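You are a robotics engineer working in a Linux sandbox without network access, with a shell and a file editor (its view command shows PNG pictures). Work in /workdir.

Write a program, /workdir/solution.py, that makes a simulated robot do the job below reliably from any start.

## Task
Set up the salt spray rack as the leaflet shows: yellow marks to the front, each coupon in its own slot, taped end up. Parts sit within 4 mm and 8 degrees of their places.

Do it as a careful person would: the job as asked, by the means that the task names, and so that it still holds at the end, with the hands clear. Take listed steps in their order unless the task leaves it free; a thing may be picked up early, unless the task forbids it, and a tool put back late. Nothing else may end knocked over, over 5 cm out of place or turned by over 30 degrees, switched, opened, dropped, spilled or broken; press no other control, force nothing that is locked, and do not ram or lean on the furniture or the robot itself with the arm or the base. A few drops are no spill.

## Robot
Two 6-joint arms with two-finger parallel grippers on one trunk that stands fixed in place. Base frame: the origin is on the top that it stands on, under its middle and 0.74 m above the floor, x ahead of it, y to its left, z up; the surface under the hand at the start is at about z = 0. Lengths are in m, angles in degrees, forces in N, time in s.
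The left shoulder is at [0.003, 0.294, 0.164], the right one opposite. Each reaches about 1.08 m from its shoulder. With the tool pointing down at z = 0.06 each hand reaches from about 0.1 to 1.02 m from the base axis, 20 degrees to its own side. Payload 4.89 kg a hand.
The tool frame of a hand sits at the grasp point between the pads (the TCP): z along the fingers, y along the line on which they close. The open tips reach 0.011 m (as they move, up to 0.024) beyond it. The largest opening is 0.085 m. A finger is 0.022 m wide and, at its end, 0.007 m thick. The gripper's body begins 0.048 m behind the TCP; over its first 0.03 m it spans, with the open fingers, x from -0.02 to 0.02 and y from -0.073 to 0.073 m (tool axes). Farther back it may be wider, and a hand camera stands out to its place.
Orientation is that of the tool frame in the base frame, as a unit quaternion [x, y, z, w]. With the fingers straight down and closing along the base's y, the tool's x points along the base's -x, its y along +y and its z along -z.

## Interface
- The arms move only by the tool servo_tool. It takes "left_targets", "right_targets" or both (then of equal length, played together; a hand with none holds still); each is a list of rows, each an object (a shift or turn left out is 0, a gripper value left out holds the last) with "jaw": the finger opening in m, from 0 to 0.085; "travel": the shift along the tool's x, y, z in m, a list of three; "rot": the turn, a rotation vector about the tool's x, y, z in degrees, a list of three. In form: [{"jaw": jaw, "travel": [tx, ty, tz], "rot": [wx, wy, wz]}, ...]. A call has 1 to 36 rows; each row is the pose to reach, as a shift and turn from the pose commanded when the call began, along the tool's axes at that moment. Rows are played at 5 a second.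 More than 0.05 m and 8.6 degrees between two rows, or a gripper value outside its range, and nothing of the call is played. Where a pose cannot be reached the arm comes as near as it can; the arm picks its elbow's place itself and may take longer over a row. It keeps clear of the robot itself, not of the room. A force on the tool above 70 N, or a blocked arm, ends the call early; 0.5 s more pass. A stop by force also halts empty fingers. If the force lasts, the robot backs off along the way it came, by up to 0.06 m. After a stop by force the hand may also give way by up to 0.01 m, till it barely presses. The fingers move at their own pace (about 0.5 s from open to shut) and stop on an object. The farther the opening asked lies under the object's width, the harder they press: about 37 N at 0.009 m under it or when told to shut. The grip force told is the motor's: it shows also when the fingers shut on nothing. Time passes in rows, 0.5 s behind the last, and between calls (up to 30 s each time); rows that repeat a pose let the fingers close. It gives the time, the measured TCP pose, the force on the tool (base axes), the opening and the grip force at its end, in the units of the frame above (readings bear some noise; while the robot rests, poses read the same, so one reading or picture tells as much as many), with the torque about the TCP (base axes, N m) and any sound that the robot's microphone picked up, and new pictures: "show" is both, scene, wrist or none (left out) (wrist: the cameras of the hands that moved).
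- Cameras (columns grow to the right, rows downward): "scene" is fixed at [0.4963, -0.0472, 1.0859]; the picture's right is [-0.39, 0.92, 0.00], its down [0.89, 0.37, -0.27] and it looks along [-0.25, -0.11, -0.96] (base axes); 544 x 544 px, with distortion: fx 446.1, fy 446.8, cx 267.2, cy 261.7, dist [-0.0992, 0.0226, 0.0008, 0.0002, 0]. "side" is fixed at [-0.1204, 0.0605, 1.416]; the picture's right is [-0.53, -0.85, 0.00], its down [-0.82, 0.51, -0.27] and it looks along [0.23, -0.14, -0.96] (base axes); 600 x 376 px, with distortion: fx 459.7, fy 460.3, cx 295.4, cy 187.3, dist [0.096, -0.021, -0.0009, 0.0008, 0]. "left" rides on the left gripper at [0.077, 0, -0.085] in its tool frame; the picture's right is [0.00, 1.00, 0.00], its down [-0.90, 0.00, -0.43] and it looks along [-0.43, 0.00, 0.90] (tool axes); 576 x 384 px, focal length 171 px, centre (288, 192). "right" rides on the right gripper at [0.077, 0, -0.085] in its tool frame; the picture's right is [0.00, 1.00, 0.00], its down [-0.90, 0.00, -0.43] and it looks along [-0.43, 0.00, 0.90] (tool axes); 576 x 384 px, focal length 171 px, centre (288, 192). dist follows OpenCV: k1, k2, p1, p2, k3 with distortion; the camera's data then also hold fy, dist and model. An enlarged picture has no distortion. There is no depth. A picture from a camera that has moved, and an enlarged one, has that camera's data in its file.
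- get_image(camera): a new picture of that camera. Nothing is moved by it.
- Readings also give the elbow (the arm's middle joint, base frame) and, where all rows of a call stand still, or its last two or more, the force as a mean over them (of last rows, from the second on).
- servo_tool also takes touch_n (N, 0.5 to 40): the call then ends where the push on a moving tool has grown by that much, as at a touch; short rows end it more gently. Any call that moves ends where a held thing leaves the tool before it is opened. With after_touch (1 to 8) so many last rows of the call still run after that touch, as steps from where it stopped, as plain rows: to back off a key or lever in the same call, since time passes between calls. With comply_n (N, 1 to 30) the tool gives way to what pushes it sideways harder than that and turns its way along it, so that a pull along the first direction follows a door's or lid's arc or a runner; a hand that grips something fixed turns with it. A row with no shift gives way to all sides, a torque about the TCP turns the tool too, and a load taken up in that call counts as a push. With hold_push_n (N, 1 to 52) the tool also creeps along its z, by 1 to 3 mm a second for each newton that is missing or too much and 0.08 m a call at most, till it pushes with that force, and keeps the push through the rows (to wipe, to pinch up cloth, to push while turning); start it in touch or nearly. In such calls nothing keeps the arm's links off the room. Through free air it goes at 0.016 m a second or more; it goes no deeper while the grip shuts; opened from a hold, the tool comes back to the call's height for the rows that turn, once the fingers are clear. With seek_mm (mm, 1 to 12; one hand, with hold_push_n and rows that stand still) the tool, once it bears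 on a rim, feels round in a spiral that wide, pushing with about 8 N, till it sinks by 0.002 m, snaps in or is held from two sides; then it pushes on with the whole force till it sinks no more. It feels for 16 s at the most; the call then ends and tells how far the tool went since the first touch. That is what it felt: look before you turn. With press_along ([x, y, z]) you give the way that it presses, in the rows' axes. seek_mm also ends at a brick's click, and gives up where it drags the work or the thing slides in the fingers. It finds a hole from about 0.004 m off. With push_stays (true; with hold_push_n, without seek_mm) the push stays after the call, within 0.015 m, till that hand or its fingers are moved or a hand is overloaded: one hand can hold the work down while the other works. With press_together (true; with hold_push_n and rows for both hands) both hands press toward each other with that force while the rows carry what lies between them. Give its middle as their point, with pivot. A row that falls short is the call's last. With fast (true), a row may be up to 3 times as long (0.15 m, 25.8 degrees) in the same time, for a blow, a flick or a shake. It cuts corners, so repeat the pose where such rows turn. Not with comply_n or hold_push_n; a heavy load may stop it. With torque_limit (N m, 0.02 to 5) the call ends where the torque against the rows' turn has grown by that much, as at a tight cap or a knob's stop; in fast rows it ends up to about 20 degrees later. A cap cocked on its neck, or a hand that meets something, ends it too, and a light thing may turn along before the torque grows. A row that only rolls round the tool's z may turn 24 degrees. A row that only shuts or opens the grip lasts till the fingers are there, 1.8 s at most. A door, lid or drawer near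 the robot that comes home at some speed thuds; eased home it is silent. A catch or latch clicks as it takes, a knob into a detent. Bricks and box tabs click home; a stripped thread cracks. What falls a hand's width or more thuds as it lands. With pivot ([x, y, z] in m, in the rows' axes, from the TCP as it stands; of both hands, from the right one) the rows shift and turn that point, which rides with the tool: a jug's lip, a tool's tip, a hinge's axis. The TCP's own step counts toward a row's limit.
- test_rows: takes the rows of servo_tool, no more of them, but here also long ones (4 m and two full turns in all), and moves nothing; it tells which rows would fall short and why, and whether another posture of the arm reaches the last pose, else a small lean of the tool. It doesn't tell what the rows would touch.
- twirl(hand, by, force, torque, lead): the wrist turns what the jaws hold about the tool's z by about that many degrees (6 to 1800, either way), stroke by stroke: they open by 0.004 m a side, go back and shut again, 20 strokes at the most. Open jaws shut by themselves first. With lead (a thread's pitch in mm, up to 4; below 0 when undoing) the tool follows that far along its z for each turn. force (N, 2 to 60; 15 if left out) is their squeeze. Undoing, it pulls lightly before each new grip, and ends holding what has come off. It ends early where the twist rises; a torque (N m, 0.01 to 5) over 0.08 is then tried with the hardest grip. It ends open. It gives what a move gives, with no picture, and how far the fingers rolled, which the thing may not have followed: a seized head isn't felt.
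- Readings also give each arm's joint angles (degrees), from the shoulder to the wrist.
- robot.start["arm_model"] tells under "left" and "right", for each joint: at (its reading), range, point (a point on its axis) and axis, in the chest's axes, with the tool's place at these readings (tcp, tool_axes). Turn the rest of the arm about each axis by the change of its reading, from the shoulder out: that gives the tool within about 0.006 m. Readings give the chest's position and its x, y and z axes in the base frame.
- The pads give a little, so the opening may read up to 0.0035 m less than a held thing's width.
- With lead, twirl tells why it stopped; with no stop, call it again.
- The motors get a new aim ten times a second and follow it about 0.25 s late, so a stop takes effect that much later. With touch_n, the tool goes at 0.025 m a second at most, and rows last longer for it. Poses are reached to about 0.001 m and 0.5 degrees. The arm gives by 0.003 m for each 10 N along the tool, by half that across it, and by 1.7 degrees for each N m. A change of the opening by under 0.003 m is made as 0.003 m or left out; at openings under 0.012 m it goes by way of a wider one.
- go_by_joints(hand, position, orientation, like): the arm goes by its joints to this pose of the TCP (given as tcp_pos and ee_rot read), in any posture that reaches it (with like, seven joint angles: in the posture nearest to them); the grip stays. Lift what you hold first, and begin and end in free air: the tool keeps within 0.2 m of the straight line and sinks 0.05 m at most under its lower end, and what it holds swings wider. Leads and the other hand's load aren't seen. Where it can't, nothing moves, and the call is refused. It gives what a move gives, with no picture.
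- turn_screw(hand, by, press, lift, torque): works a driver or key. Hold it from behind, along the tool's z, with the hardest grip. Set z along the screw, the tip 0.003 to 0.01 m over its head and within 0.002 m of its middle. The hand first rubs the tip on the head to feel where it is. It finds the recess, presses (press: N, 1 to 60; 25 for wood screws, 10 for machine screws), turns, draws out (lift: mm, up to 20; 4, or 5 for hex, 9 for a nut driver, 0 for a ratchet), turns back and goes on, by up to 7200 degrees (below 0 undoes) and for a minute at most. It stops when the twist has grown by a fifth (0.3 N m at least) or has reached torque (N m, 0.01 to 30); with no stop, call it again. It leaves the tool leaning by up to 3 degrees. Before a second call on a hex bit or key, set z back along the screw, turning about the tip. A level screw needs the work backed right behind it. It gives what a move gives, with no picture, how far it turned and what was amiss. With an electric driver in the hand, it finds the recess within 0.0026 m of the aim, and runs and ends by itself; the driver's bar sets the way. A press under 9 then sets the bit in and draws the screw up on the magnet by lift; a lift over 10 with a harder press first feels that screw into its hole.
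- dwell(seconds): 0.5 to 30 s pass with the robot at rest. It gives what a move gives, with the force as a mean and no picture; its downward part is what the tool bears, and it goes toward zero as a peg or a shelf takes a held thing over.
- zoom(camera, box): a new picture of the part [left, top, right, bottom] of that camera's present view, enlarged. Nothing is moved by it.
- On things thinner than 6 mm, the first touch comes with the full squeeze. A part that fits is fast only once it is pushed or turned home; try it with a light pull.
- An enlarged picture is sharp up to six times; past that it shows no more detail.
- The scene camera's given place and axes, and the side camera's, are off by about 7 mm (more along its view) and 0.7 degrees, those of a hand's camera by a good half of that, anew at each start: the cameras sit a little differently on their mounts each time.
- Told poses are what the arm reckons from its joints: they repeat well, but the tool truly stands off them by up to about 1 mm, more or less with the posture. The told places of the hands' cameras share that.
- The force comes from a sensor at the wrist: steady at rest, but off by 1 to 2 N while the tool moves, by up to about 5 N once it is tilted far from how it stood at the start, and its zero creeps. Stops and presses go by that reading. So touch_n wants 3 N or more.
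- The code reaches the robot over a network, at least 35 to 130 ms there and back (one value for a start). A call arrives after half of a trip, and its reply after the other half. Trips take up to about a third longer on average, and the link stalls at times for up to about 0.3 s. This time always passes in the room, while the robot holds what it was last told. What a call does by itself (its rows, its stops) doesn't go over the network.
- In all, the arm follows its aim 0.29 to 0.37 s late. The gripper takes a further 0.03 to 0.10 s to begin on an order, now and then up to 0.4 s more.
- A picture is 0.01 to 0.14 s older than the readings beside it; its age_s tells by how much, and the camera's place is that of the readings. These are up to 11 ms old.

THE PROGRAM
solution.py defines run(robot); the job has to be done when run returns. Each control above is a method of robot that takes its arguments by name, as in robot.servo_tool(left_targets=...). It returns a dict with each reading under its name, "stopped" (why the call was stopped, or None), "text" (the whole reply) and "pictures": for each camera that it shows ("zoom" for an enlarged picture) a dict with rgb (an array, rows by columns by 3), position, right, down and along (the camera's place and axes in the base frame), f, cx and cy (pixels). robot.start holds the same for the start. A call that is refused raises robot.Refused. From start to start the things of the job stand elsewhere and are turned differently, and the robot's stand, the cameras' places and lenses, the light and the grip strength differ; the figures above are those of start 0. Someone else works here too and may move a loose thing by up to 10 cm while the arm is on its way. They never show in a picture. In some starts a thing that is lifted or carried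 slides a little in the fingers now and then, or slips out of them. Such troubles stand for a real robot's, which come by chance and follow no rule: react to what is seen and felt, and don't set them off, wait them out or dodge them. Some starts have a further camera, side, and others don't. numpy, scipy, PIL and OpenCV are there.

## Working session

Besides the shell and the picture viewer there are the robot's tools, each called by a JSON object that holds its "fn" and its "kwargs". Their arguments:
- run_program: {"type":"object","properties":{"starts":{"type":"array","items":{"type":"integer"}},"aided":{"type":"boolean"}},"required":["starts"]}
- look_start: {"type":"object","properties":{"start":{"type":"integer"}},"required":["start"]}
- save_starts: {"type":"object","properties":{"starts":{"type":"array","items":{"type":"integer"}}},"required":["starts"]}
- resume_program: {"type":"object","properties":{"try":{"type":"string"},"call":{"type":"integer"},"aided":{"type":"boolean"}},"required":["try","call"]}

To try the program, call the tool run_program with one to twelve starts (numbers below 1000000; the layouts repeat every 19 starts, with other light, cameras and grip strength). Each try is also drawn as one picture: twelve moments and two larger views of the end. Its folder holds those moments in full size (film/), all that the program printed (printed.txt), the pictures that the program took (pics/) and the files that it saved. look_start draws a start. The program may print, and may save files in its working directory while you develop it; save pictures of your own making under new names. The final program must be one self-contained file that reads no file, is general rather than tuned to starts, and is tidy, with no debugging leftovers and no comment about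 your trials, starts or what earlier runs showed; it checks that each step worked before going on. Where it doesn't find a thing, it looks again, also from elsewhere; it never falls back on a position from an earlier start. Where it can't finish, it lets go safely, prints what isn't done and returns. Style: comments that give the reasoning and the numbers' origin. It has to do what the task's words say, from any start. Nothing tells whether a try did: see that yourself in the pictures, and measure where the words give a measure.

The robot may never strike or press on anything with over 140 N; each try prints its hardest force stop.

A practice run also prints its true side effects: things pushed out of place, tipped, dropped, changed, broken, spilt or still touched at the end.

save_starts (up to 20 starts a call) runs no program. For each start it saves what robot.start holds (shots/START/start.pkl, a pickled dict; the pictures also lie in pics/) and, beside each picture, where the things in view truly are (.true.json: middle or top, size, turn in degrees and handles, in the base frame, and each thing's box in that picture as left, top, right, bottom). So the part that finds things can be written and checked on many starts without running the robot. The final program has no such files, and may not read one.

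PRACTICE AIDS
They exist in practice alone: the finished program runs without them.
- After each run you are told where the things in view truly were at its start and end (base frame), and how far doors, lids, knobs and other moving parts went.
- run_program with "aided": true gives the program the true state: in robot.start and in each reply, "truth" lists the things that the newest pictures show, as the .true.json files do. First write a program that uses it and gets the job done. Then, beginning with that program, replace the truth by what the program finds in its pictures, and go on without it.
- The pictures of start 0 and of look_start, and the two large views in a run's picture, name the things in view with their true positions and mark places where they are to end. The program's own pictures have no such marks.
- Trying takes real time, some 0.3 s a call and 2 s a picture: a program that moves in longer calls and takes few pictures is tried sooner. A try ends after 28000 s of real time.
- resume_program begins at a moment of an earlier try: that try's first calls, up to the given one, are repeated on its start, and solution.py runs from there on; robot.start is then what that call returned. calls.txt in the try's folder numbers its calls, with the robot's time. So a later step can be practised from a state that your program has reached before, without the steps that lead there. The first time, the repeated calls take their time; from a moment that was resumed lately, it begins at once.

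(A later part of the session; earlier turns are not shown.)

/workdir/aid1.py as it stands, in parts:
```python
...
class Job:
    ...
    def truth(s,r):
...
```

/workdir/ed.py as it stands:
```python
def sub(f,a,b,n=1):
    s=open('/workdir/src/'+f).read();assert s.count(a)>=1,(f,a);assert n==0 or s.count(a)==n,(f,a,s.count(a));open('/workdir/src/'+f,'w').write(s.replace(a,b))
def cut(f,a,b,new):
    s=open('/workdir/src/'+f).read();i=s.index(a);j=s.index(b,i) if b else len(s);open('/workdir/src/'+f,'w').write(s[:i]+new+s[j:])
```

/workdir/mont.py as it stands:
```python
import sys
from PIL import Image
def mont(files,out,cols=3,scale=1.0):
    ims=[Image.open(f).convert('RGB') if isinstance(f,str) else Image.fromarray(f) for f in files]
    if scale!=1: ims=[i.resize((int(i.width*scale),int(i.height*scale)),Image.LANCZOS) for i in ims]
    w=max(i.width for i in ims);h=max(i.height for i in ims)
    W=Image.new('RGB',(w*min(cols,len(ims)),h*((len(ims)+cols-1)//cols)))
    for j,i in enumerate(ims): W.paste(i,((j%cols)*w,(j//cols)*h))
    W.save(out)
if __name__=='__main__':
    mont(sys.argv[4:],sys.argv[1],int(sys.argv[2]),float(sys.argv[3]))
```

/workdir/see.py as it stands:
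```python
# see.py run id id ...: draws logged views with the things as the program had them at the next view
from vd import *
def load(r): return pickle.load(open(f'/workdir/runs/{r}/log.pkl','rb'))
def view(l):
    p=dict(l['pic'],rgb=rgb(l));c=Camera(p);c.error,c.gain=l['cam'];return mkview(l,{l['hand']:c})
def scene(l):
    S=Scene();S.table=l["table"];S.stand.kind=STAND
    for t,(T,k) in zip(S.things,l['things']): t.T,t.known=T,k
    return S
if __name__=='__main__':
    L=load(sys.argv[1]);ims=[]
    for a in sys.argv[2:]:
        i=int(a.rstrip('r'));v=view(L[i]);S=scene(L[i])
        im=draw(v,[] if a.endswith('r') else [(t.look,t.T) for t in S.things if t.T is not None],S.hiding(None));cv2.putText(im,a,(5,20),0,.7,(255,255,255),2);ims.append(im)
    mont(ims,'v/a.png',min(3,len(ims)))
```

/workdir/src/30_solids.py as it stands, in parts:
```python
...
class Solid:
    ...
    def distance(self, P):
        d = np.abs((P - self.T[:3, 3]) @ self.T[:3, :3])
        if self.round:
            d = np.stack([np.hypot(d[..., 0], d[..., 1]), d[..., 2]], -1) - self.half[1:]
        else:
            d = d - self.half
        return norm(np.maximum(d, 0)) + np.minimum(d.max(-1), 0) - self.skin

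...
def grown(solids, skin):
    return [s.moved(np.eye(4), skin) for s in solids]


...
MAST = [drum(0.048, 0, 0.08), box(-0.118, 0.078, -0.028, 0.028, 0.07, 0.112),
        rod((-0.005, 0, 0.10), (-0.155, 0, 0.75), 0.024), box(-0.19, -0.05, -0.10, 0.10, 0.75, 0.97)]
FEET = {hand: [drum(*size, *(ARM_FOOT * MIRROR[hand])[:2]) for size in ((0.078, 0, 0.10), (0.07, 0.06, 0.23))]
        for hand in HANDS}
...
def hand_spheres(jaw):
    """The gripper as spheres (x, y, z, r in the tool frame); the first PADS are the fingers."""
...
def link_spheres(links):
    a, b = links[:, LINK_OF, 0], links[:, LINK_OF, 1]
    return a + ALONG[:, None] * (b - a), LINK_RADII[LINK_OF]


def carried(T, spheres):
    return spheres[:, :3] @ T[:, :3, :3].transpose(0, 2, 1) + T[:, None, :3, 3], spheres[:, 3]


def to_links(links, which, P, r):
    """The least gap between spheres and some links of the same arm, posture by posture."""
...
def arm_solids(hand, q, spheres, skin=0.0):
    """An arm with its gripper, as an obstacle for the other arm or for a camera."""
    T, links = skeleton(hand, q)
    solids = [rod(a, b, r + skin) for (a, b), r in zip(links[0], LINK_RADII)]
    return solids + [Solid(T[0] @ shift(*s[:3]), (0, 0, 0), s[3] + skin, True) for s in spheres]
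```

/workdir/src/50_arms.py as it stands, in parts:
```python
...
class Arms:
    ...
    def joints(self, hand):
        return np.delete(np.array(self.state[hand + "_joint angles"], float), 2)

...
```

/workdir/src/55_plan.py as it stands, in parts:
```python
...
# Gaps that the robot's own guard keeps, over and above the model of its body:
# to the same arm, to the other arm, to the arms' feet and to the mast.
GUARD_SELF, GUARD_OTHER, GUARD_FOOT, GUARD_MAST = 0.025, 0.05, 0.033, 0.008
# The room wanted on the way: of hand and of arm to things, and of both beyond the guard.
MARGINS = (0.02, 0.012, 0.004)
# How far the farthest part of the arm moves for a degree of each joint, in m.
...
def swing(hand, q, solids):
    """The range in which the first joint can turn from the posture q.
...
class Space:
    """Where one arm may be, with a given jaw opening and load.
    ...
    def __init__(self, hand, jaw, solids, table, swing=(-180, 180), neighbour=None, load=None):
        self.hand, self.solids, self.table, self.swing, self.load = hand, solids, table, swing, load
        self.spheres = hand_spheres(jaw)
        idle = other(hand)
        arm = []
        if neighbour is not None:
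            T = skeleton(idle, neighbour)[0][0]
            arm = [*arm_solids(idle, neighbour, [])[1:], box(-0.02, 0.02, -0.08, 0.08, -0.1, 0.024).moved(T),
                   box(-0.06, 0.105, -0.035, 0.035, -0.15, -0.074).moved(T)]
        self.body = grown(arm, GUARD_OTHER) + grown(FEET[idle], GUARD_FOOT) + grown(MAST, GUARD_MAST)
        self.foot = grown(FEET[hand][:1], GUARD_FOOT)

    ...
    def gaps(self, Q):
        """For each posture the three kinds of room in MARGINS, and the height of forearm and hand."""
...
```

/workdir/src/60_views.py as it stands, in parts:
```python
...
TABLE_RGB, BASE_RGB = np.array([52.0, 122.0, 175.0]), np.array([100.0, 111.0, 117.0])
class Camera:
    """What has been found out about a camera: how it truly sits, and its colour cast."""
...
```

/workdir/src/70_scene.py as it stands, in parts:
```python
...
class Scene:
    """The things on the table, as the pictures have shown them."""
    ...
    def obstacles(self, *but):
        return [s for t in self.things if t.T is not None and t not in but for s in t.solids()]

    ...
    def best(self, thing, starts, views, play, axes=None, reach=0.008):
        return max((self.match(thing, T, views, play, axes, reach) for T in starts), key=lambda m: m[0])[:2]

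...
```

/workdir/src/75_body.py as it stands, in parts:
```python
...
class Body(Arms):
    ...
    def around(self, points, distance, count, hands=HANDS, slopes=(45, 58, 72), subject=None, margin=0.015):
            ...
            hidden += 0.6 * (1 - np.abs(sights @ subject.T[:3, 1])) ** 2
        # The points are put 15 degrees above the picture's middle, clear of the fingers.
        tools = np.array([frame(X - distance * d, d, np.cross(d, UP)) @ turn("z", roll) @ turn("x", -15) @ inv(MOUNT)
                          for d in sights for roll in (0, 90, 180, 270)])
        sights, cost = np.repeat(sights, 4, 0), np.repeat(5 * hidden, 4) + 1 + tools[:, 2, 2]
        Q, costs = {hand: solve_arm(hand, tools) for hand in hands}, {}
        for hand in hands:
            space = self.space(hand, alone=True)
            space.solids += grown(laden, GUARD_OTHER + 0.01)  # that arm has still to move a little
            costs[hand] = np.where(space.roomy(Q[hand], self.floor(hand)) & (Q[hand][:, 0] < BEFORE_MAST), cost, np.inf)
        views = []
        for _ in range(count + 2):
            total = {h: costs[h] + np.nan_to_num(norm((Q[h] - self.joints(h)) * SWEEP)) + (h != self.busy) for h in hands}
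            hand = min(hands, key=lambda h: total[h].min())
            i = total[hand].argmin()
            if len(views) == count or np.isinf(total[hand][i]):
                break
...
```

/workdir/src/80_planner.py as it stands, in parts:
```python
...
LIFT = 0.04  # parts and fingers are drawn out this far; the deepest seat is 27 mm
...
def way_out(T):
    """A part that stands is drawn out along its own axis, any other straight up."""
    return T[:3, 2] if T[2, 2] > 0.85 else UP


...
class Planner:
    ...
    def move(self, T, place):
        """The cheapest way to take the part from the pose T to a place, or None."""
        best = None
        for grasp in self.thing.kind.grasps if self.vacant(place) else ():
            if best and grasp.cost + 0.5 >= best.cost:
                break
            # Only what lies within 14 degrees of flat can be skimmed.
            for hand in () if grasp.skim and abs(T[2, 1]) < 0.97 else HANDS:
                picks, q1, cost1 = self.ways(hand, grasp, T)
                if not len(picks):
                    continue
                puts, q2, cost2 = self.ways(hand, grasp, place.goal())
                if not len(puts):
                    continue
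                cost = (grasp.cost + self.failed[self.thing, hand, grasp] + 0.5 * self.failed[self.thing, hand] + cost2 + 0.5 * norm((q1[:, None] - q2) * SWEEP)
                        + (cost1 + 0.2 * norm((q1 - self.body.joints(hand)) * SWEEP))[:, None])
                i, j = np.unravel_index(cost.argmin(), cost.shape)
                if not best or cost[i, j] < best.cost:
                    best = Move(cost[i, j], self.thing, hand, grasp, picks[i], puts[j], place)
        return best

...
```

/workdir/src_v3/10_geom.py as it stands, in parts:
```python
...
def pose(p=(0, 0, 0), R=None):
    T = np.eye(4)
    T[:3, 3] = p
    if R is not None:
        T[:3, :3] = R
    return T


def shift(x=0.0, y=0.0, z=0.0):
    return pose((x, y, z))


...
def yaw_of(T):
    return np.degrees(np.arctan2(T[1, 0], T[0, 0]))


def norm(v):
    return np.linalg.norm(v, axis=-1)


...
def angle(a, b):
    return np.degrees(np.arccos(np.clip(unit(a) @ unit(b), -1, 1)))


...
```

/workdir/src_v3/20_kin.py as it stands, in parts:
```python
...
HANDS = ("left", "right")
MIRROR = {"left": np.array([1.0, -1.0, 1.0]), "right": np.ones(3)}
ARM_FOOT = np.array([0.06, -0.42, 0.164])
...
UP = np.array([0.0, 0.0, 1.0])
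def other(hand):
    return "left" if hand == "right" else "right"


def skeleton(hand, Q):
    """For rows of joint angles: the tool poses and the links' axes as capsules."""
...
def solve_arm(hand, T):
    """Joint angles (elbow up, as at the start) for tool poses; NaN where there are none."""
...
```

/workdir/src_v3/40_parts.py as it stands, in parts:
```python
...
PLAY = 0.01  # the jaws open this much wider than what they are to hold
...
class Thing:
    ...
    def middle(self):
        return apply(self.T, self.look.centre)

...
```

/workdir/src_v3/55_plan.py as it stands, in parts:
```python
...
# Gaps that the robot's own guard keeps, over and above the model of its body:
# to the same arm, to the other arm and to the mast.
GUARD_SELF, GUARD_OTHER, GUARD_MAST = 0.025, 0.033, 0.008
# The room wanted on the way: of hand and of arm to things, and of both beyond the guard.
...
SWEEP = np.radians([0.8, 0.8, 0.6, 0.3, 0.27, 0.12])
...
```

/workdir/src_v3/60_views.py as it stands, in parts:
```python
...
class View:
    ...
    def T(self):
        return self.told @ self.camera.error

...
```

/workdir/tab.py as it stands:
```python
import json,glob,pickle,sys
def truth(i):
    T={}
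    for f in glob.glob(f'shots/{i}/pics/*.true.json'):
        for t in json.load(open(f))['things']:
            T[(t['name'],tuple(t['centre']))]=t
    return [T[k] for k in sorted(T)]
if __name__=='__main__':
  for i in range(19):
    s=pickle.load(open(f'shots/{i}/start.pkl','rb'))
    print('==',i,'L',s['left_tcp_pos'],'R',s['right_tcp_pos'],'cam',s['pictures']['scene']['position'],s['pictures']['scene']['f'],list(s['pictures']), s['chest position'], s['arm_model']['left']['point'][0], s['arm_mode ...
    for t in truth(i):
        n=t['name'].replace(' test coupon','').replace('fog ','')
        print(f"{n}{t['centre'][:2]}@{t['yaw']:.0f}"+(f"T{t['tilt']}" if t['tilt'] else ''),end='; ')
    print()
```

```bash
cd /workdir && export OMP_NUM_THREADS=1 && python3 - <<'E'
from ed import *
sub('80_planner.py','''                cost = (grasp.cost + self.failed[self.thing, hand, grasp] + 0.5 * self.failed[self.thing, hand] + cost2 + 0.5 * norm((q1[:, None] - q2) * SWEEP)
                        + (cost1 + 0.2 * norm((q1 - self.body.joints(hand)) * SWEEP))[:, None])''','''                cost = grasp.cost + 2 * self.failed[self.thing, hand, grasp] + 0.5 * self.failed[self.thing, hand]
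                cost = cost + cost1 + 0.2 * norm((q1 - self.body.joints(hand)) * SWEEP)
                cost = cost[:, None] + cost2 + 0.5 * norm((q1[:, None] - q2) * SWEEP)''')
E
./mk.sh devtail.py && cat fake.py && time python3 fake.py 0 1 2 3 4 5 6 7 8 9 10 11 12 13 14 15 16 17 18 2>&1 | tail -40
```

```text
2259 solution.py
# a kinematic stand-in for the robot with perfect sight, to check plans without the simulator
from dev import *
import sys,time,os
def go(arg):
    i,seed=arg;G={'__name__':'x'};os.environ['DEVLOG']=f'/workdir/v/fake{i}_{seed}.txt'
    exec(compile(open('solution.py').read(),'solution.py','exec'),G);globals().update({k:v for k,v in G.items() if k not in('start','truth','__name__')})
    class Fake:
        class Refused(Exception): pass
        def __init__(s,i):
            s.start=start(i);s.st={k:v for k,v in s.start.items() if k not in('pictures','truth')};s.width=None
        def servo_tool(s,**k):
            for h in HANDS:
                if h+'_targets' in k:
                    rows=k[h+'_targets'];assert len(rows)<=36
                    T0=pose(s.st[h+'_tcp_pos'],Rotation.from_quat(s.st[h+'_ee_rot']).as_matrix());last=np.eye(4)
                    for r in rows:
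                        D=small([*r.get('travel',(0,0,0)),*np.radians(r.get('rot',(0,0,0)))]);g=gap(last,D);assert g[0]<=.05 and g[1]<=8.6,g;last=D
                        if 'jaw' in r: s.st[h+'_gripper_width']=s.width if s.width and r['jaw']<s.width else r['jaw']
                    T=T0@last;s.st[h+'_tcp_pos']=T[:3,3];s.st[h+'_ee_rot']=Rotation.from_matrix(T[:3,:3]).as_quat();q=solve_arm(h,T)[0]
                    if np.isnan(q).any():
                        lo,hi=G['Q_LOW'].copy(),G['Q_HIGH'].copy();G['Q_LOW']-=4;G['Q_HIGH']+=4;q=solve_arm(h,T)[0];G['Q_LOW'][:]=lo;G['Q_HIGH'][:]=hi;assert not np.isnan(q).any()
                    s.st[h+'_joint angles']=np.insert(q,2,0);s.st['time_s']+=.5+len(rows)*.2
            return dict(s.st,stopped=None)
        def dwell(s,**k): return dict(s.st,stopped=None)
    f=Fake(i);tr=truth(i);COLOURS=[k.name for k in COUPONS];W=[(G['_kn'](t['name']),flat(*t['centre'][:2],t['yaw'],t['foot_top_z'][0])) for t in tr]
    cs=[T for n,T in W if n in COLOURS]
    if not any(n=='stand' for n,T in W): W.append(('stand',flat(*np.mean([T[:2,3] for T in cs],0),yaw_of(cs[0]))))
    rest=[T for n,T in W if n=='rest'];tab=TABLES[i]
    def look(s,h,points=None,margin=.015):
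        G['_D']['pics'].append(0);c=s.cameras[h];T=s.tool(h)@MOUNT;b=c.part(None if points is None else apply(inv(T),points),margin);z=576/(b[2]-b[0])
        p=dict(f=171*z,cx=(288-b[0])*z,cy=(192-b[1])*z,right=T[:3,0],down=T[:3,1],along=T[:3,2],rgb=np.zeros((384,576,3),'u1'))
        return View(p,c,s.tool(h),arm_solids(h,s.joints(h),[],.01)[:-1]+MAST+arm_solids(other(h),s.joints(other(h)),[],.01))
    Body.look=look;G['table_extent']=lambda v:tab;G['calibrate']=lambda *a:None
    Scene.match=lambda s,t,T,*a,**k:(G['_D'].update(score=.7) or .7,T,100);Scene.tell_ends=lambda *a:None;Scene.refit_held=lambda s,t,*a:t.T;Scene.anchor=lambda *a:None
    def find(s,t,*a,**k):
        if t.T is not None and (t.name not in COLOURS or abs(t.T[2,3]-.009)>1e-4): s.put(t,t.T);return True
        for n,T in W:
            if n==t.name and all(not o.known or norm(o.T[:3,3]-T[:3,3])>.001 for o in s.things): s.put(t,T);return True
        return False
    Scene.find=find;Scene.sort_coupons=lambda s,v:(setattr(s.stand,'kind',STAND),[find(s,t) for t in s.lost()])
    pk=Job.pick
    def pick(s,m):
        f.width=m.grasp.width
        return pk(s,m)
    Job.pick=pick;ln=Arms.line
    def line(s,h,T,step=.03,rest=0,touch=None):
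        if step==.002: ln(s,h,pose(.007*unit(s.tool(h)[:3,3]-T[:3,3]))@T);return True
        return ln(s,h,T,step,rest,touch)
    Arms.line=line
    if seed: SCRAMBLE(G,seed)
    t=time.time();out=[];G['print']=lambda *a,**k:print(*a,**k) if 'file' in k else out.append(' '.join(map(str,a)))
    G['run'](f);L=open(os.environ['DEVLOG']).read().split('\n')
    picks=' '.join(f"{w[2][:4]}:{w[3][0]}{w[5]}"+('F' if w[7]=='w4' else '')+('D' if 'DETOUR' in w else '') for w in map(str.split,L) if len(w)>6 and w[1]=='pick')
    print(i,seed,f"{time.time()-t:.0f}s {f.st['time_s']:.0f}",picks,[o for o in out if 'set up' not in o],[l.split()[3] for l in L if 'post_witness' in l],'NOROUTE'*any('NO ROUTE' in l for l in L),flush=True)
TABLES=pickle.load(open('tables.pkl','rb'))
def SCRAMBLE(G,seed):
    # after the survey, lays one part down somewhere at random near its way to the rack
    Job=G['Job'];adv=Job.advance;rng=np.random.default_rng(seed);which=rng.integers(12);st={'n':0}
    def advance(s,places):
        if sum(p.filled() for p in s.places)==which and not st['n']:
            st['n']=1;t=[t for t in s.scene.known(*[p.part for p in s.places]) if t.kind is places[0].kind][0];a,b=t.middle(),places[0].goal()[:3,3]
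            rests=t.kind.rests+([pose((0,0,.026))@turn('x',180)] if t.kind is COMB else [])
            for _ in range(500):
                X=a+rng.uniform()*(b-a)+rng.normal(0,.04,3);R=rests[rng.integers(len(rests))];T=flat(*X[:2],rng.uniform(0,360))@R
                P=apply(T,t.look.spot)
                if min(x.distance(P).min() for x in s.scene.obstacles(t)+FIXED)>.001 and P[:,0].max()<s.scene.table[1] and P[:,0].min()>s.scene.table[0]: s.scene.put(t,T);G['_say']('SCRAMBLED',t.name,T.round(2).tolist());break
        return adv(s,places)
    Job.advance=advance
if __name__=='__main__':
    from multiprocessing import Pool
    args=[tuple(map(int,(a+':0').split(':')[:2])) for a in sys.argv[1:]]
    with Pool(2,maxtasksperchild=1) as p: p.map(go,args,1)
solution.py:869: RuntimeWarning: invalid value encountered in divide
  self.gain, self.whitened = hue * self.gain[1] / hue[1], True
solution.py:883: RuntimeWarning: invalid value encountered in cast
  self.code = (np.minimum(self.rgb, 255).astype(np.int32) // 4) @ np.array([4096, 64, 1], np.int32)
Traceback (most recent call last):
  File "solution.py", line 1008, in <genexpr>
    edges = [e for e in (Edges(v, look, T, solids, reach) for v in views) if len(e.X)]
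                         ~~~~~^^^^^^^^^^^^^^^^^^^^^^^^^^^
  File "solution.py", line 966, in __init__
    inside, outside = (view.likeness(look.rim_paint[i, None], line[:, 2:-2] + k * out[:, None]) for k in (-2.2, 2.2))
    ^^^^^^^^^^^^^^^
  File "solution.py", line 966, in <genexpr>
    inside, outside = (view.likeness(look.rim_paint[i, None], line[:, 2:-2] + k * out[:, None]) for k in (-2.2, 2.2))
                       ~~~~~~~~~~~~~^^^^^^^^^^^^^^^^^^^^^^^^^^^^^^^^^^^^^^^^^^^^^^^^^^^^^^^^^^^
  File "solution.py", line 901, in likeness
    return LIKENESS[paint, self.at(self.code, uv)]
           ~~~~~~~~^^^^^^^^^^^^^^^^^^^^^^^^^^^^^^^
IndexError: index -536870912 is out of bounds for axis 1 with size 262144
17 0 8s 147 comb:r2.1 [] [] NOROUTE
solution.py:868: RuntimeWarning: divide by zero encountered in divide
  hue = BASE_RGB / np.median(greys, 0)
solution.py:869: RuntimeWarning: invalid value encountered in divide
  self.gain, self.whitened = hue * self.gain[1] / hue[1], True
solution.py:883: RuntimeWarning: invalid value encountered in cast
  self.code = (np.minimum(self.rgb, 255).astype(np.int32) // 4) @ np.array([4096, 64, 1], np.int32)
Traceback (most recent call last):
  File "solution.py", line 1008, in <genexpr>
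    edges = [e for e in (Edges(v, look, T, solids, reach) for v in views) if len(e.X)]
                         ~~~~~^^^^^^^^^^^^^^^^^^^^^^^^^^^
  File "solution.py", line 966, in __init__
    inside, outside = (view.likeness(look.rim_paint[i, None], line[:, 2:-2] + k * out[:, None]) for k in (-2.2, 2.2))
    ^^^^^^^^^^^^^^^
  File "solution.py", line 966, in <genexpr>
    inside, outside = (view.likeness(look.rim_paint[i, None], line[:, 2:-2] + k * out[:, None]) for k in (-2.2, 2.2))
                       ~~~~~~~~~~~~~^^^^^^^^^^^^^^^^^^^^^^^^^^^^^^^^^^^^^^^^^^^^^^^^^^^^^^^^^^^
  File "solution.py", line 901, in likeness
    return LIKENESS[paint, self.at(self.code, uv)]
           ~~~~~~~~^^^^^^^^^^^^^^^^^^^^^^^^^^^^^^^
IndexError: index -536870912 is out of bounds for axis 1 with size 262144
18 0 5s 150 comb:l1.6 [] [] 
real	2m21.612s
user	4m36.567s
sys	0m1.902s
```

```bash
cd /workdir && export OMP_NUM_THREADS=1 && python3 - <<'E'
from ed import *
sub('60_views.py','''            hue = BASE_RGB / np.median(greys, 0)''','''            hue = BASE_RGB / np.median(greys, 0).clip(1)''')
s=open('fake.py').read().replace("Scene.anchor=lambda *a:None","Scene.anchor=Scene.review=Camera.whiten=lambda *a:None");open('fake.py','w').write(s)
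E
./mk.sh devtail.py && time python3 fake.py 0 1 2 3 4 5 6 7 8 9 10 11 12 13 14 15 16 17 18 2>&1 | tail -40 | cut -c1-230
```

```text
2259 solution.py
1 0 14s 486 comb:r1.6 comb:l1.8 red:l0.8 purp:l1.2 nick:l1.1 blac:l1.2 gree:r0.8 bras:l1.1 coll:r0.4 coll:l0.7 funn:r0.4 funn:l1.0 [] [] NOROUTE
0 0 27s 573 comb:r1.8 comb:r2.2 red:r0.5 purp:r0.7 blac:r0.7 nick:r0.8 gree:r0.6 bras:r0.6 coll:l0.5 coll:r0.8 funn:l0.3 funn:l2.0 [] [] NOROUTE
3 0 23s 545 comb:r1.6 comb:r2.0 red:r0.4 purp:r0.7 nick:l1.0 blac:l1.3 gree:r0.7 bras:r0.7 coll:r0.2 coll:r0.6 funn:r0.2 funn:l0.5 [] [] NOROUTE
4 0 14s 474 comb:l1.7 comb:r2.0 red:r0.6 purp:l1.0 nick:l0.8 blac:l0.9 bras:l0.7 gree:r0.8 coll:r0.2 coll:r0.3 funn:r0.3 funn:l1.4 [] [] NOROUTE
5 0 20s 528 comb:l1.9 comb:l3.7 red:r0.5 purp:r0.7 blac:r0.9 nick:r0.9 gree:r0.6 bras:r0.6 coll:r0.7 coll:r1.8 funn:r0.2 funn:l0.3 [] [] NOROUTE
6 0 30s 583 comb:l1.7 comb:l2.3 red:l0.7 purp:r0.9 blac:r1.0 nick:l1.2 gree:l0.7 bras:l0.9 coll:l0.4 coll:r1.1 funn:r0.5 funn:l1.2 [] [] NOROUTE
7 0 14s 481 comb:l1.5 comb:l1.7 red:l0.6 purp:l0.7 blac:r0.7 nick:r0.9 gree:r0.6 bras:r0.7 coll:l0.5 coll:l0.9 funn:l0.5 funn:r1.2 [] [] NOROUTE
2 0 122s 544 comb:r2.0 comb:l3.3 red:r0.5 purp:r0.6 nick:r0.7 blac:r5.8F bras:r0.4 gree:r0.5 coll:r0.3 coll:r1.0 funn:l0.4 funn:r0.8 [] ['True'] NOROUTE
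8 0 19s 529 comb:l1.7 comb:r1.8 red:r0.4 purp:r0.7 nick:l1.0 blac:l1.5 gree:r0.5 bras:r0.7 coll:r0.2 coll:r0.4 funn:r0.4 funn:l0.8 [] [] NOROUTE
9 0 27s 770 comb:r1.6 comb:l2.1 red:r1.0 purp:r1.8 nick:r0.9 ['Trouble: there is no black that can be taken.', 'Trouble: there is no black that can be taken.', 'Trouble: there is no black that can be taken.', 'Trouble: there is no
10 0 17s 526 comb:l1.6 comb:l3.1 red:l0.6 purp:l0.9 nick:l0.8 blac:l0.9 bras:l0.7 gree:r0.8 coll:r0.4 coll:r0.7 funn:r0.3 funn:r0.4 [] [] NOROUTE
11 0 12s 467 comb:l1.6 comb:r2.3 red:l0.5 purp:r0.7 blac:r0.7 nick:r0.9 gree:r0.6 bras:l0.7 coll:l0.3 coll:l1.4 funn:l0.2 funn:r0.5 [] [] 
12 0 24s 542 comb:r1.6 comb:r1.7 red:r0.5 purp:r0.7 blac:r0.8 nick:r1.0 gree:r0.6 bras:r0.7 coll:l0.7 coll:l1.2 funn:l0.3 funn:r0.9 [] [] NOROUTE
13 0 21s 539 comb:l1.6 comb:l1.7 red:r0.7 purp:l1.2 nick:l1.0 blac:l1.0 bras:l0.8 gree:r0.8 coll:l0.4 coll:l0.8 funn:l0.3 funn:r0.6 [] [] NOROUTE
14 0 24s 522 comb:r1.8 comb:l2.0 purp:r1.0 red:r1.3 nick:r6.5F blac:r8.0F blac:r8.6F blac:r11.0F blac:r11.5F blac:r14.0F blac:r14.5F blac:r17.0F blac:r17.5F blac:r20.0F blac:r20.5F blac:r23.0F blac:r23.5F blac:r26.0F blac:r26.5F [
15 0 19s 538 comb:l1.6 comb:l1.9 red:l0.6 purp:r0.8 blac:r1.0 nick:l1.1 gree:r0.7 bras:l0.8 coll:r1.1 coll:r2.5 funn:r0.3 funn:r0.5 [] [] NOROUTE
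16 0 19s 508 comb:l1.6 comb:l1.8 red:r0.5 purp:r0.6 nick:r1.7 blac:r5.4F bras:r0.5 gree:r0.5 coll:r0.3 coll:r3.8 funn:r0.4 funn:r0.9 [] ['True'] NOROUTE
18 0 15s 498 comb:l1.6 comb:l1.6 red:r0.6 purp:r0.7 nick:l1.1 blac:l1.4 gree:r0.7 bras:l0.8 coll:r0.5 coll:l1.0 funn:r0.3 funn:r0.5 [] [] 
17 0 35s 620 comb:r2.1 comb:l6.0 purp:l2.0 blac:l8.5D red:r3.8 blac:r6.5F blac:r7.8F nick:r8.8F gree:r0.5 bras:r6.5F coll:r0.5 coll:r1.1 funn:r0.3 funn:r0.3 ['Trouble: there is no way to carry the black.'] ['True', 'False', 'True'
real	4m15.700s
user	8m24.501s
sys	0m1.916s
```

```bash
cd /workdir && grep -A8 "fell short" runs/018_start9/log.txt | cut -c1-330 | sed -n 1,40p; grep -E "TROUBLE|NO ROUTE" v/fake14_0.txt | head -8 | cut -c1-200
```

```text
 154.7   TROUBLE the right arm fell short
 154.7   DETAIL time_s: 154.7 | left_tcp_pos: [0.6069, 0.4282, 0.5571] | left_ee_rot: [0.756, 0.654, 0.002, 0.002] | left_contact_force: [-0.8, -0.3, -0.5] | left_torque: [0.03, -0.12, 0.0] | left_gripper_width: 0.0853 | left_grasp_force: 0.1 | left_joint angles: [-15.1, 14.5, 0.0, 40.8, 55.6, 90.0, -113.4] | left_elbow: [0.1649
 from {'left': array([ -15.1,   14.5,   40.8,   55.6,   89.9, -113.4]), 'right': array([ 79.8,  25.4,  71.9, 120.4,  70.3, 133.6])} 
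 now [ 79.8  25.2  70.  118.3  70.3 133.6] 
 [[ 79.8  25.   66.1 114.1  70.3 133.6  50.   50.   17.5 354.9]
 [ 79.8  25.3  59.2 107.6  70.3 133.6  50.   50.   21.9 398.7]
 [ 79.8  25.6  55.4 104.2  70.3 133.6  50.   50.   25.  420.7]]
 154.7  recover call 64
 160.7  survey 
--
 791.3   TROUBLE the left arm fell short
 791.3   DETAIL time_s: 791.3 | left_tcp_pos: [0.1892, 0.4093, 0.064] | left_ee_rot: [0.918, 0.079, -0.387, 0.034] | left_contact_force: [-1.6, -1.0, 0.8] | left_torque: [0.12, -0.22, -0.12] | left_gripper_width: 0.0604 | left_grasp_force: 0.0 | left_joint angles: [-30.1, -10.5, 0.0, 146.0, 91.6, 104.3, 165.5] | left_elbow: [-0.
 from {'left': array([-26.5,  -8.2, 134.1,  81.4, 102.2, 168.4]), 'right': array([  44.9,  -20. ,   70. ,   49.9,   89.9, -117.9])} 
 now [-30.1 -10.5 146.   91.6 104.3 165.5] 
 [[-26.7  -8.4 134.9  82.  102.3 168.3  24.8  50.   25.   92.4]
 [-26.9  -8.6 135.7  82.6 102.4 168.2  22.2  50.   25.   88.9]
 [-27.1  -8.8 136.5  83.3 102.5 168.   19.9  50.   25.   85.5]
 [-27.3  -9.  137.3  83.9 102.7 167.8  18.4  50.   25.   82.1]
 [-27.5  -9.1 138.1  84.5 102.8 167.7  17.8  50.   25.   78.7]
--
 807.6   TROUBLE the left arm fell short
 807.6   DETAIL time_s: 807.6 | left_tcp_pos: [0.1889, 0.41, 0.0638] | left_ee_rot: [0.916, 0.08, -0.393, 0.033] | left_contact_force: [-1.0, -0.8, 0.1] | left_torque: [0.09, -0.09, -0.11] | left_gripper_width: 0.0604 | left_grasp_force: 0.0 | left_joint angles: [-30.0, -9.8, 0.0, 145.8, 91.4, 104.5, 165.9] | left_elbow: [0.0008
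 from {'left': array([-27.1,  -7.2, 133.7,  81. , 101.9, 168.1]), 'right': array([  44.9,  -20. ,   70. ,   49.9,   89.9, -117.9])} 
 now [-30.   -9.8 145.8  91.4 104.5 165.9] 
 [[-27.3  -7.4 134.5  81.6 102.  168.   25.   50.   25.   91.6]
 [-27.5  -7.6 135.3  82.3 102.1 167.9  22.3  50.   25.   88.2]
 [-27.7  -7.8 136.1  82.9 102.2 167.7  20.   50.   25.   84.8]
 [-27.8  -8.  136.9  83.5 102.4 167.6  18.3  50.   25.   81.4]
 [-28.   -8.1 137.7  84.2 102.5 167.5  17.6  50.   25.   78. ]
  49.0   drive -> NO ROUTE left [-30.   15.   40.   55.   90.  -95.3] [ 90.  -20.   70.   50.   90.  -95.3] 
  49.0   drive -> NO ROUTE left [-30.   15.   40.   55.   90.  -95.3] [ 75.  -20.   70.   50.   90.  -95.3] 
 290.7   drive -> NO ROUTE left [ 60.  -20.   70.   50.   90.  -36.9] [ 15.  -20.   70.   50.   90.  -36.9] 
 290.7   drive -> NO ROUTE left [ 60.  -20.   70.   50.   90.  -36.9] [ 15.  -20.   95.   75.   90.  -36.9] 
 306.0   drive -> NO ROUTE left [-30.   15.   40.   55.   90.  -36.9] [-15.  -20.   70.   50.   90.  -36.9] 
 306.0   drive -> NO ROUTE left [-30.   15.   40.   55.   90.  -36.9] [-15.  -20.   95.   75.   90.  -36.9] 
 323.8   drive -> NO ROUTE left [-15.  -20.   95.   75.   90.  -36.9] [-15.  -20.   95.   75.   90.  -36.9] 
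 323.8   drive -> NO ROUTE left [-15.  -20.   95.   75.   90.  -36.9] [-15.  -20.   70.   50.   90.  -36.9] 
```

```bash
cd /workdir && export OMP_NUM_THREADS=1 && cat > gd.py <<'E'
from see import *
# how close did the arms truly get to each other and to the feet, at the poses where pictures were taken?
for r in [os.path.basename(p) for p in sorted(glob.glob('runs/018_*')+glob.glob('runs/017_*'))]:
    L=load(r);best={}
    for i,l in enumerate(L):
        h=l['hand'];T,links=skeleton(h,l['q'][h]);H,hr=carried(T,hand_spheres(l['w']));K,kr=link_spheres(links)
        O=arm_solids(other(h),l['q'][other(h)],[])
        items={'ownfoot':FEET[h][:1],'ownfoot0':arm_solids(h,l['q'][h],[])[:1],'ofoot':FEET[other(h)],'oshoulder':O[1:2],'oupper':O[2:3],'orest':O[3:]}
        for k,S in items.items():
            for nm,(P,rr) in (('H',(H,hr)),('L',(K,kr))):
                if nm=='L' and k.startswith('own'): continue
                d=np.min([s.distance(P[0])-rr for s in S],0);j=d.argmin()
                if d[j]<best.get((k,nm),(.052,))[0]: best[k,nm]=(d[j],i,j,P[0,j,2])
    if best: print(r,{f'{k}-{n}':f'{d*1e3:.0f} v{i} s{j} z{z*1e3:.0f}' for (k,n),(d,i,j,z) in best.items()})
E
python3 gd.py
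```

```text
017_start14 {'oupper-L': '47 v20 s36 z522', 'orest-L': '47 v21 s47 z620', 'ofoot-H': '31 v75 s47 z188', 'oshoulder-H': '38 v39 s58 z193', 'ofoot-L': '48 v77 s42 z291'}
017_start16 {'ofoot-H': '32 v70 s28 z117', 'oshoulder-H': '44 v70 s30 z148', 'ownfoot-H': '27 v115 s0 z93', 'ownfoot0-H': '35 v115 s0 z93'}
017_start17 {'orest-L': '46 v17 s47 z560', 'ofoot-H': '34 v76 s30 z173', 'oshoulder-H': '41 v76 s30 z173'}
017_start2 {'oupper-H': '47 v17 s54 z491', 'oupper-L': '41 v18 s36 z507', 'ofoot-H': '36 v42 s28 z79', 'oshoulder-H': '40 v58 s58 z167'}
017_start6 {'oshoulder-H': '45 v36 s58 z167', 'ofoot-H': '45 v124 s37 z214'}
017_start9 {'oupper-L': '47 v19 s36 z523', 'orest-L': '37 v41 s36 z600', 'oupper-H': '42 v47 s58 z354', 'ofoot-H': '41 v78 s24 z102', 'oshoulder-H': '51 v86 s37 z164', 'ownfoot-H': '26 v96 s13 z73', 'ownfoot0-H': '32 v97 s13 z112'}
018_start1 {'ofoot-H': '39 v22 s45 z261', 'oshoulder-H': '29 v137 s45 z173', 'oupper-H': '40 v137 s47 z204'}
018_start10 {'ofoot-H': '42 v40 s41 z68'}
018_start11 {'ofoot-H': '45 v166 s24 z96', 'oshoulder-H': '52 v166 s37 z169'}
018_start13 {'orest-L': '41 v19 s46 z527', 'ofoot-H': '46 v100 s37 z222', 'oshoulder-H': '50 v103 s30 z176', 'oupper-L': '48 v137 s47 z531'}
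018_start15 {'oupper-L': '37 v14 s36 z536', 'orest-L': '38 v14 s36 z536', 'ownfoot0-H': '40 v19 s11 z288', 'ofoot-H': '48 v42 s54 z124', 'ownfoot-H': '36 v106 s0 z53'}
018_start18 {'ofoot-H': '38 v25 s44 z266', 'oupper-L': '52 v111 s42 z370', 'oshoulder-H': '52 v113 s58 z165', 'orest-L': '51 v136 s47 z529'}
018_start3 {'ofoot-H': '49 v59 s37 z163', 'oupper-H': '50 v121 s58 z222', 'oupper-L': '41 v124 s45 z356'}
018_start4 {'ofoot-H': '42 v23 s58 z273', 'oshoulder-H': '51 v86 s58 z167'}
018_start5 {'oupper-H': '29 v14 s11 z417', 'ofoot-H': '44 v73 s37 z215', 'oshoulder-H': '51 v75 s37 z165', 'oupper-L': '49 v152 s47 z530'}
018_start9 {'oupper-H': '40 v23 s55 z403', 'oupper-L': '44 v43 s36 z602', 'orest-L': '30 v43 s36 z602', 'ofoot-H': '42 v82 s24 z103', 'oshoulder-H': '51 v90 s37 z163', 'ownfoot-H': '25 v102 s0 z77', 'ownfoot0-H': '31 v103 s0 z115'}
```

```bash
cd /workdir && export OMP_NUM_THREADS=1 && python3 - <<'E'
from ed import *
sub('55_plan.py','''# to the same arm, to the other arm, to the arms' feet and to the mast.
GUARD_SELF, GUARD_OTHER, GUARD_FOOT, GUARD_MAST = 0.025, 0.05, 0.033, 0.008''','''# to the same arm, to the other arm and to the mast.
GUARD_SELF, GUARD_OTHER, GUARD_MAST = 0.025, 0.033, 0.008''')
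sub('55_plan.py','''MARGINS = (0.02, 0.012, 0.004)''','''MARGINS = (0.02, 0.012, 0.012)''')
sub('55_plan.py','''        self.body = grown(arm, GUARD_OTHER) + grown(FEET[idle], GUARD_FOOT) + grown(MAST, GUARD_MAST)
        self.foot = grown(FEET[hand][:1], GUARD_FOOT)''','''        self.body = grown(arm + FEET[idle], GUARD_OTHER) + grown(MAST, GUARD_MAST)
        self.foot = grown(FEET[hand][:1], GUARD_OTHER)''')
sub('55_plan.py','''arm = [*arm_solids(idle, neighbour, [])[1:], box''','''arm = [*arm_solids(idle, neighbour, []), box''')
sub('30_solids.py','''((0.078, 0, 0.10), (0.07, 0.06, 0.23))''','''((0.078, 0, 0.05), (0.07, 0.05, 0.23))''')
sub('75_body.py','''grown(laden, GUARD_OTHER + 0.01)''','''grown(laden, GUARD_OTHER + 0.025)''')
E
./mk.sh devtail.py && time python3 fake.py 2 9 14 17 16 0 6 5 2>&1 | tail -40 | cut -c1-330
```

```text
2259 solution.py
2 0 16s 505 comb:r2.1 comb:l3.0 red:r0.5 purp:r0.6 nick:r0.7 blac:r5.8F bras:r0.4 gree:r0.5 coll:r0.3 coll:r1.0 funn:l0.4 funn:r0.8 [] ['True'] NOROUTE
9 0 23s 686 comb:l1.5 comb:l2.0 red:r1.0 purp:r1.4 nick:r0.9 ['Trouble: there is no black that can be taken.', 'Trouble: there is no black that can be taken.', 'Trouble: there is no black that can be taken.', 'Trouble: there is no black that can be taken.', 'Trouble: there is no black that can be taken.', 'Trouble: there is no b
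14 0 22s 672 comb:r1.9 comb:l1.8 purp:r1.0 red:r1.3 nick:r6.5F blac:r8.0F gree:r0.4 bras:r1.1 coll:r0.4 coll:l0.9 funn:r0.8 funn:l1.2 [] ['True', 'False'] NOROUTE
17 0 31s 552 comb:r2.2 comb:l6.0 purp:l2.0 blac:l8.4D red:r3.4 blac:r6.5F nick:r8.8F gree:r0.5 bras:r6.5F coll:r0.5 coll:r1.1 funn:r0.3 funn:r0.3 [] ['False', 'True', 'False'] NOROUTE
16 0 15s 489 comb:l1.6 comb:l1.8 red:r0.5 purp:r0.6 nick:r1.2 blac:r5.4F bras:r0.5 gree:r0.5 coll:r0.3 coll:r3.8 funn:r0.4 funn:r0.9 [] ['True'] 
6 0 16s 485 comb:l1.7 comb:l2.3 red:l0.7 purp:r0.9 blac:r1.0 nick:r1.2 gree:r0.7 bras:r0.9 coll:l0.4 coll:r1.2 funn:r0.5 funn:l1.2 [] [] NOROUTE
0 0 20s 544 comb:r1.7 comb:r2.2 red:r0.5 purp:r0.7 blac:r0.7 nick:r0.8 gree:r0.6 bras:r0.6 coll:l0.4 coll:r0.9 funn:l0.3 funn:l2.0 [] [] NOROUTE
5 0 16s 498 comb:l1.9 comb:l3.7 red:r0.5 purp:r0.7 blac:r0.9 nick:r0.9 gree:r0.6 bras:r0.6 coll:r0.7 coll:r1.8 funn:r0.2 funn:l0.3 [] [] NOROUTE
real	1m29.331s
user	2m42.966s
sys	0m0.780s
```

```bash
cd /workdir && export OMP_NUM_THREADS=1 && grep -E " pick |TROUBLE|REPLAN" runs/018_start9/log.txt runs/017_start9/log.txt| cut -c1-110; grep -A22 "791.3   DETAIL" runs/018_start9/log.txt | cut -c1-900 | sed -n '1p;12,23p'; python3 - <<'E'
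from see import *
for r,ids in (('018_start9',range(100,112)),('017_start9',range(94,100))):
  L=load(r)
  for i in ids:
    l=L[i];h=l['hand'];T,links=skeleton(h,l['q'][h]);H,hr=carried(T,hand_spheres(l['w']))
    d=FEET[h][0].distance(H[0])-hr;rad=norm(H[0,:,:2]-(ARM_FOOT*MIRROR[h])[:2])-hr;j=d.argmin()
    if d[j]<.06: print(r,i,h,l['T'][:3,3].round(3),l['w'],'gap',(d[j]*1e3).round(1),'sphere',j,'r',(rad[j]*1e3).round(1),'z',(H[0,j,2]*1e3).round(1),'minrad',(rad.min()*1e3).round(1),(H[0,rad.argmin(),2]*1e3).round())
for q in ([-30.1,-10.5,146.,91.6,104.3,165.5],[-30.,-9.8,145.8,91.4,104.5,165.9]):
    h='left';T,links=skeleton(h,q);H,hr=carried(T,hand_spheres(.0604));d=FEET[h][0].distance(H[0])-hr;rad=norm(H[0,:,:2]-(ARM_FOOT*MIRROR[h])[:2])-hr;j=d.argmin()
    print('stop',T[0,:3,3].round(4),(d[j]*1e3).round(1),j,(rad[j]*1e3).round(1),(H[0,j,2]*1e3).round(1),'minrad',(rad.min()*1e3).round(1),(H[0,rad.argmin(),2]*1e3).round(),[ (to_links(links,(k,),H,hr)*1e3).round(1) for k in (0,1,2,4)])
E
```

```text
runs/018_start9/log.txt: 154.7   TROUBLE the right arm fell short
runs/018_start9/log.txt: 516.2  pick comb left cost 1.6 g1 w58 lean 0/0  call 208
runs/018_start9/log.txt: 574.6  pick comb left cost 2.0 g1 w58 lean 0/0  call 238
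runs/018_start9/log.txt: 620.3  pick red right cost 1.0 g1 w50 lean 10/10  call 267
runs/018_start9/log.txt: 670.5  pick purple right cost 1.9 g3 w50 lean 20/0  call 299
runs/018_start9/log.txt: 714.8  pick nickel right cost 0.9 g0 w50 lean 0/20  call 330
runs/018_start9/log.txt: 763.4  pick black left cost 9.6 g58 w50 lean 45/25  call 362
runs/018_start9/log.txt: 791.3   TROUBLE the left arm fell short
runs/018_start9/log.txt: 796.3  pick black left cost 11.0 g58 w50 lean 46/25  call 377
runs/018_start9/log.txt: 807.6   TROUBLE the left arm fell short
runs/018_start9/log.txt: 812.6  pick black left cost 9.7 g36 w50 lean 47/25  call 387
runs/018_start9/log.txt: 878.9  pick green right cost 0.6 g0 w50 lean 0/20  call 423
runs/018_start9/log.txt: 926.4  pick brass right cost 0.8 g0 w50 lean 0/20  call 454
runs/018_start9/log.txt: 970.3  pick collector right cost 0.3 g0 w32 lean 0/0  call 485
runs/018_start9/log.txt:1010.9  pick collector right cost 2.8 g3 w32 lean 30/30  call 514
runs/018_start9/log.txt:1078.3  pick funnel right cost 0.4 g0 w56 lean 0/0  call 549
runs/018_start9/log.txt:1122.3  pick funnel right cost 0.5 g0 w56 lean 0/0  call 580
runs/017_start9/log.txt: 153.5   TROUBLE the right arm fell short
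runs/017_start9/log.txt: 401.1  pick comb left cost 1.5 g1 w58 lean 0/0  call 167
runs/017_start9/log.txt: 452.5  pick comb left cost 2.0 g1 w58 lean 0/0  call 196
runs/017_start9/log.txt: 497.0  pick red right cost 1.0 g2 w50 lean 10/10  call 225
runs/017_start9/log.txt: 546.7  pick purple right cost 1.9 g3 w50 lean 20/0  call 257
runs/017_start9/log.txt: 597.3  pick nickel right cost 0.9 g0 w50 lean 1/20  call 291
runs/017_start9/log.txt: 644.1  pick black left cost 9.6 g58 w50 lean 45/25  call 323
runs/017_start9/log.txt: 671.8   TROUBLE the left arm fell short
runs/017_start9/log.txt: 676.6  pick black left cost 10.4 g45 w50 lean 61/40  call 338
runs/017_start9/log.txt: 729.8  pick green right cost 0.6 g0 w50 lean 0/20  call 372
runs/017_start9/log.txt: 776.2  pick brass right cost 0.8 g0 w50 lean 0/20  call 403
runs/017_start9/log.txt: 822.2  pick collector right cost 0.3 g0 w32 lean 0/0  call 435
runs/017_start9/log.txt: 867.2  pick collector right cost 2.7 g3 w32 lean 30/30  call 466
runs/017_start9/log.txt: 933.7  pick funnel right cost 0.4 g0 w56 lean 0/0  call 501
runs/017_start9/log.txt: 974.2  pick funnel right cost 0.5 g0 w56 lean 0/0  call 529
 791.3   DETAIL time_s: 791.3 | left_tcp_pos: [0.1892, 0.4093, 0.064] | left_ee_rot: [0.918, 0.079, -0.387, 0.034] | left_contact_force: [-1.6, -1.0, 0.8] | left_torque: [0.12, -0.22, -0.12] | left_gripper_width: 0.0604 | left_grasp_force: 0.0 | left_joint angles: [-30.1, -10.5, 0.0, 146.0, 91.6, 104.3, 165.5] | left_elbow: [-0.003, 0.3749, 0.5821] | left hand out of reach, approached as far as the arm can: row 16 (row 16: the arm would meet the robot's body; short by 0.004 m and 0.0 degrees) | right_tcp_pos: [0.1454, -0.1454, 0.5 
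 [-28.4  -9.7 141.2  87.2 103.3 167.   13.6  50.   25.   65. ]
 [-28.7  -9.8 142.   87.8 103.5 166.8  10.1  50.   25.   61.5]
 [-28.9 -10.  142.7  88.5 103.6 166.6   6.9  50.   25.   58.1]
 [-29.2 -10.1 143.5  89.2 103.8 166.5   4.6  50.   21.5  54.7]
 [-29.4 -10.2 144.3  90.  103.9 166.3   3.7  50.   18.   51.3]
 [-29.7 -10.2 145.1  90.7 104.1 166.1   4.5  50.   14.5  47.8]
 [-29.9 -10.3 145.9  91.4 104.3 165.9   3.5  50.   11.   44.4]
 [-30.2 -10.4 146.6  92.2 104.4 165.7   3.   50.    7.7  41. ]
 [-30.5 -10.4 147.4  93.  104.6 165.4   3.6  50.    4.5  37.5]
 [-30.8 -10.4 148.2  93.8 104.8 165.2   3.7  50.    1.4  34.1]
 [-30.9 -10.4 148.4  94.  104.9 165.2   3.4  50.    0.7  33.3]]
 791.3  recover call 375
018_start9 102 left [0.186 0.41  0.081] 0.0604 gap 35.4 sphere 0 r 102.6 z 76.8 minrad 102.6 77.0
017_start9 96 left [0.188 0.41  0.074] 0.0604 gap 33.6 sphere 12 r 107.8 z 66.6 minrad 104.0 73.0
017_start9 97 left [0.189 0.41  0.113] 0.05 gap 56.1 sphere 11 r 109.9 z 98.0 minrad 102.5 112.0
stop [0.1896 0.4093 0.064 ] 29.1 0 105.8 58.8 minrad 105.8 59.0 [array([36.]), array([50.]), array([50.]), array([50.])]
stop [0.1891 0.4098 0.0638] 28.6 0 105.3 58.9 minrad 105.3 59.0 [array([35.5]), array([50.]), array([50.]), array([50.])]
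```

```bash
cd /workdir && export OMP_NUM_THREADS=1 && cat > why2.py <<'E'
from see import *
r,i,name=sys.argv[1],int(sys.argv[2]),sys.argv[3]
L=load(r);l=L[i];S=scene(l);t=[t for t in S.things if t.name==name][0]
np.set_printoptions(precision=1,suppress=True,linewidth=200)
print(t.middle()*1e3,yaw_of(t.T))
solids=S.obstacles(t)
for hand in HANDS:
    sw=swing(hand,l['q'][hand],solids);print(hand,sw);out=[]
    for gi,g in enumerate(t.kind.grasps):
        if g.skim: continue
        for a in t.kind.alike:
            T=t.T@a@g.T
            if T[2,2]>-.25: continue
            G=[]
            for P,jaw in (([T@shift(z=-k*LIFT) for k in (0,.2,.5,1)],g.width+PLAY),([pose(k*LIFT*way_out(t.T))@T for k in (0,.2,.5,1)],g.width)):
                Q=solve_arm(hand,P)
                if np.isnan(Q).any(): break
                G.append(Space(hand,jaw,solids,S.table,sw).gaps(Q)[:,:3].min(0))
            else:
                G=np.min(G,0)+(0,0,.004);out.append((G.min(),gi,g.cost,g.width,angle(T[:3,2],-UP),G*1e3))
    for o in sorted(out,key=lambda o:-o[0])[:8]: print('  g%d cost %.1f w%.3f lean %.0f'%o[1:5],o[5])
E
python3 why2.py 018_start9 98 black; python3 - <<'E'
from dev import *
for a,b in ((3,22),):
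    try:
        for x,y in zip(truth(a),truth(b)): print(x['name'][:20],x['centre'],y['centre'],x['yaw'],y['yaw'])
    except Exception as e: print(e)
E
```

```text
[167.1 405.   41.6] -80.00533737347763
left (np.float64(-366.1), np.float64(311.9))
  g100 cost 6.7 w0.004 lean 45 [24.1 50.  -2.6]
  g43 cost 4.7 w0.050 lean 51 [18.7 50.  -4. ]
  g21 cost 2.7 w0.050 lean 51 [18.7 50.  -4. ]
  g24 cost 3.0 w0.050 lean 61 [ 8.4 50.  -4.5]
  g112 cost 7.2 w0.004 lean 60 [-5.2 23.2 -3.7]
  g27 cost 3.3 w0.050 lean 71 [-2.8 50.  -5.9]
  g45 cost 5.0 w0.050 lean 61 [ 0.9 50.  -6. ]
  g16 cost 2.3 w0.050 lean 41 [28.7 50.  -7.3]
right (np.float64(-294.1), np.float64(383.9))
  g100 cost 6.7 w0.004 lean 45 [24.1 46.5 -5.2]
  g112 cost 7.2 w0.004 lean 60 [-5.2  1.7 -3.8]
  g15 cost 2.0 w0.050 lean 31 [36.6 50.  -8.1]
  g78 cost 6.0 w0.004 lean 60 [ 1.4  5.2 -9.6]
  g97 cost 6.7 w0.004 lean 45 [-10.4  46.5  -5.2]
  g10 cost 1.7 w0.050 lean 21 [ 40.7  50.  -11.6]
  g83 cost 6.2 w0.004 lean 30 [ 24.5  50.  -13.9]
  g86 cost 6.2 w0.004 lean 30 [ 33.3  50.  -13.9]
```

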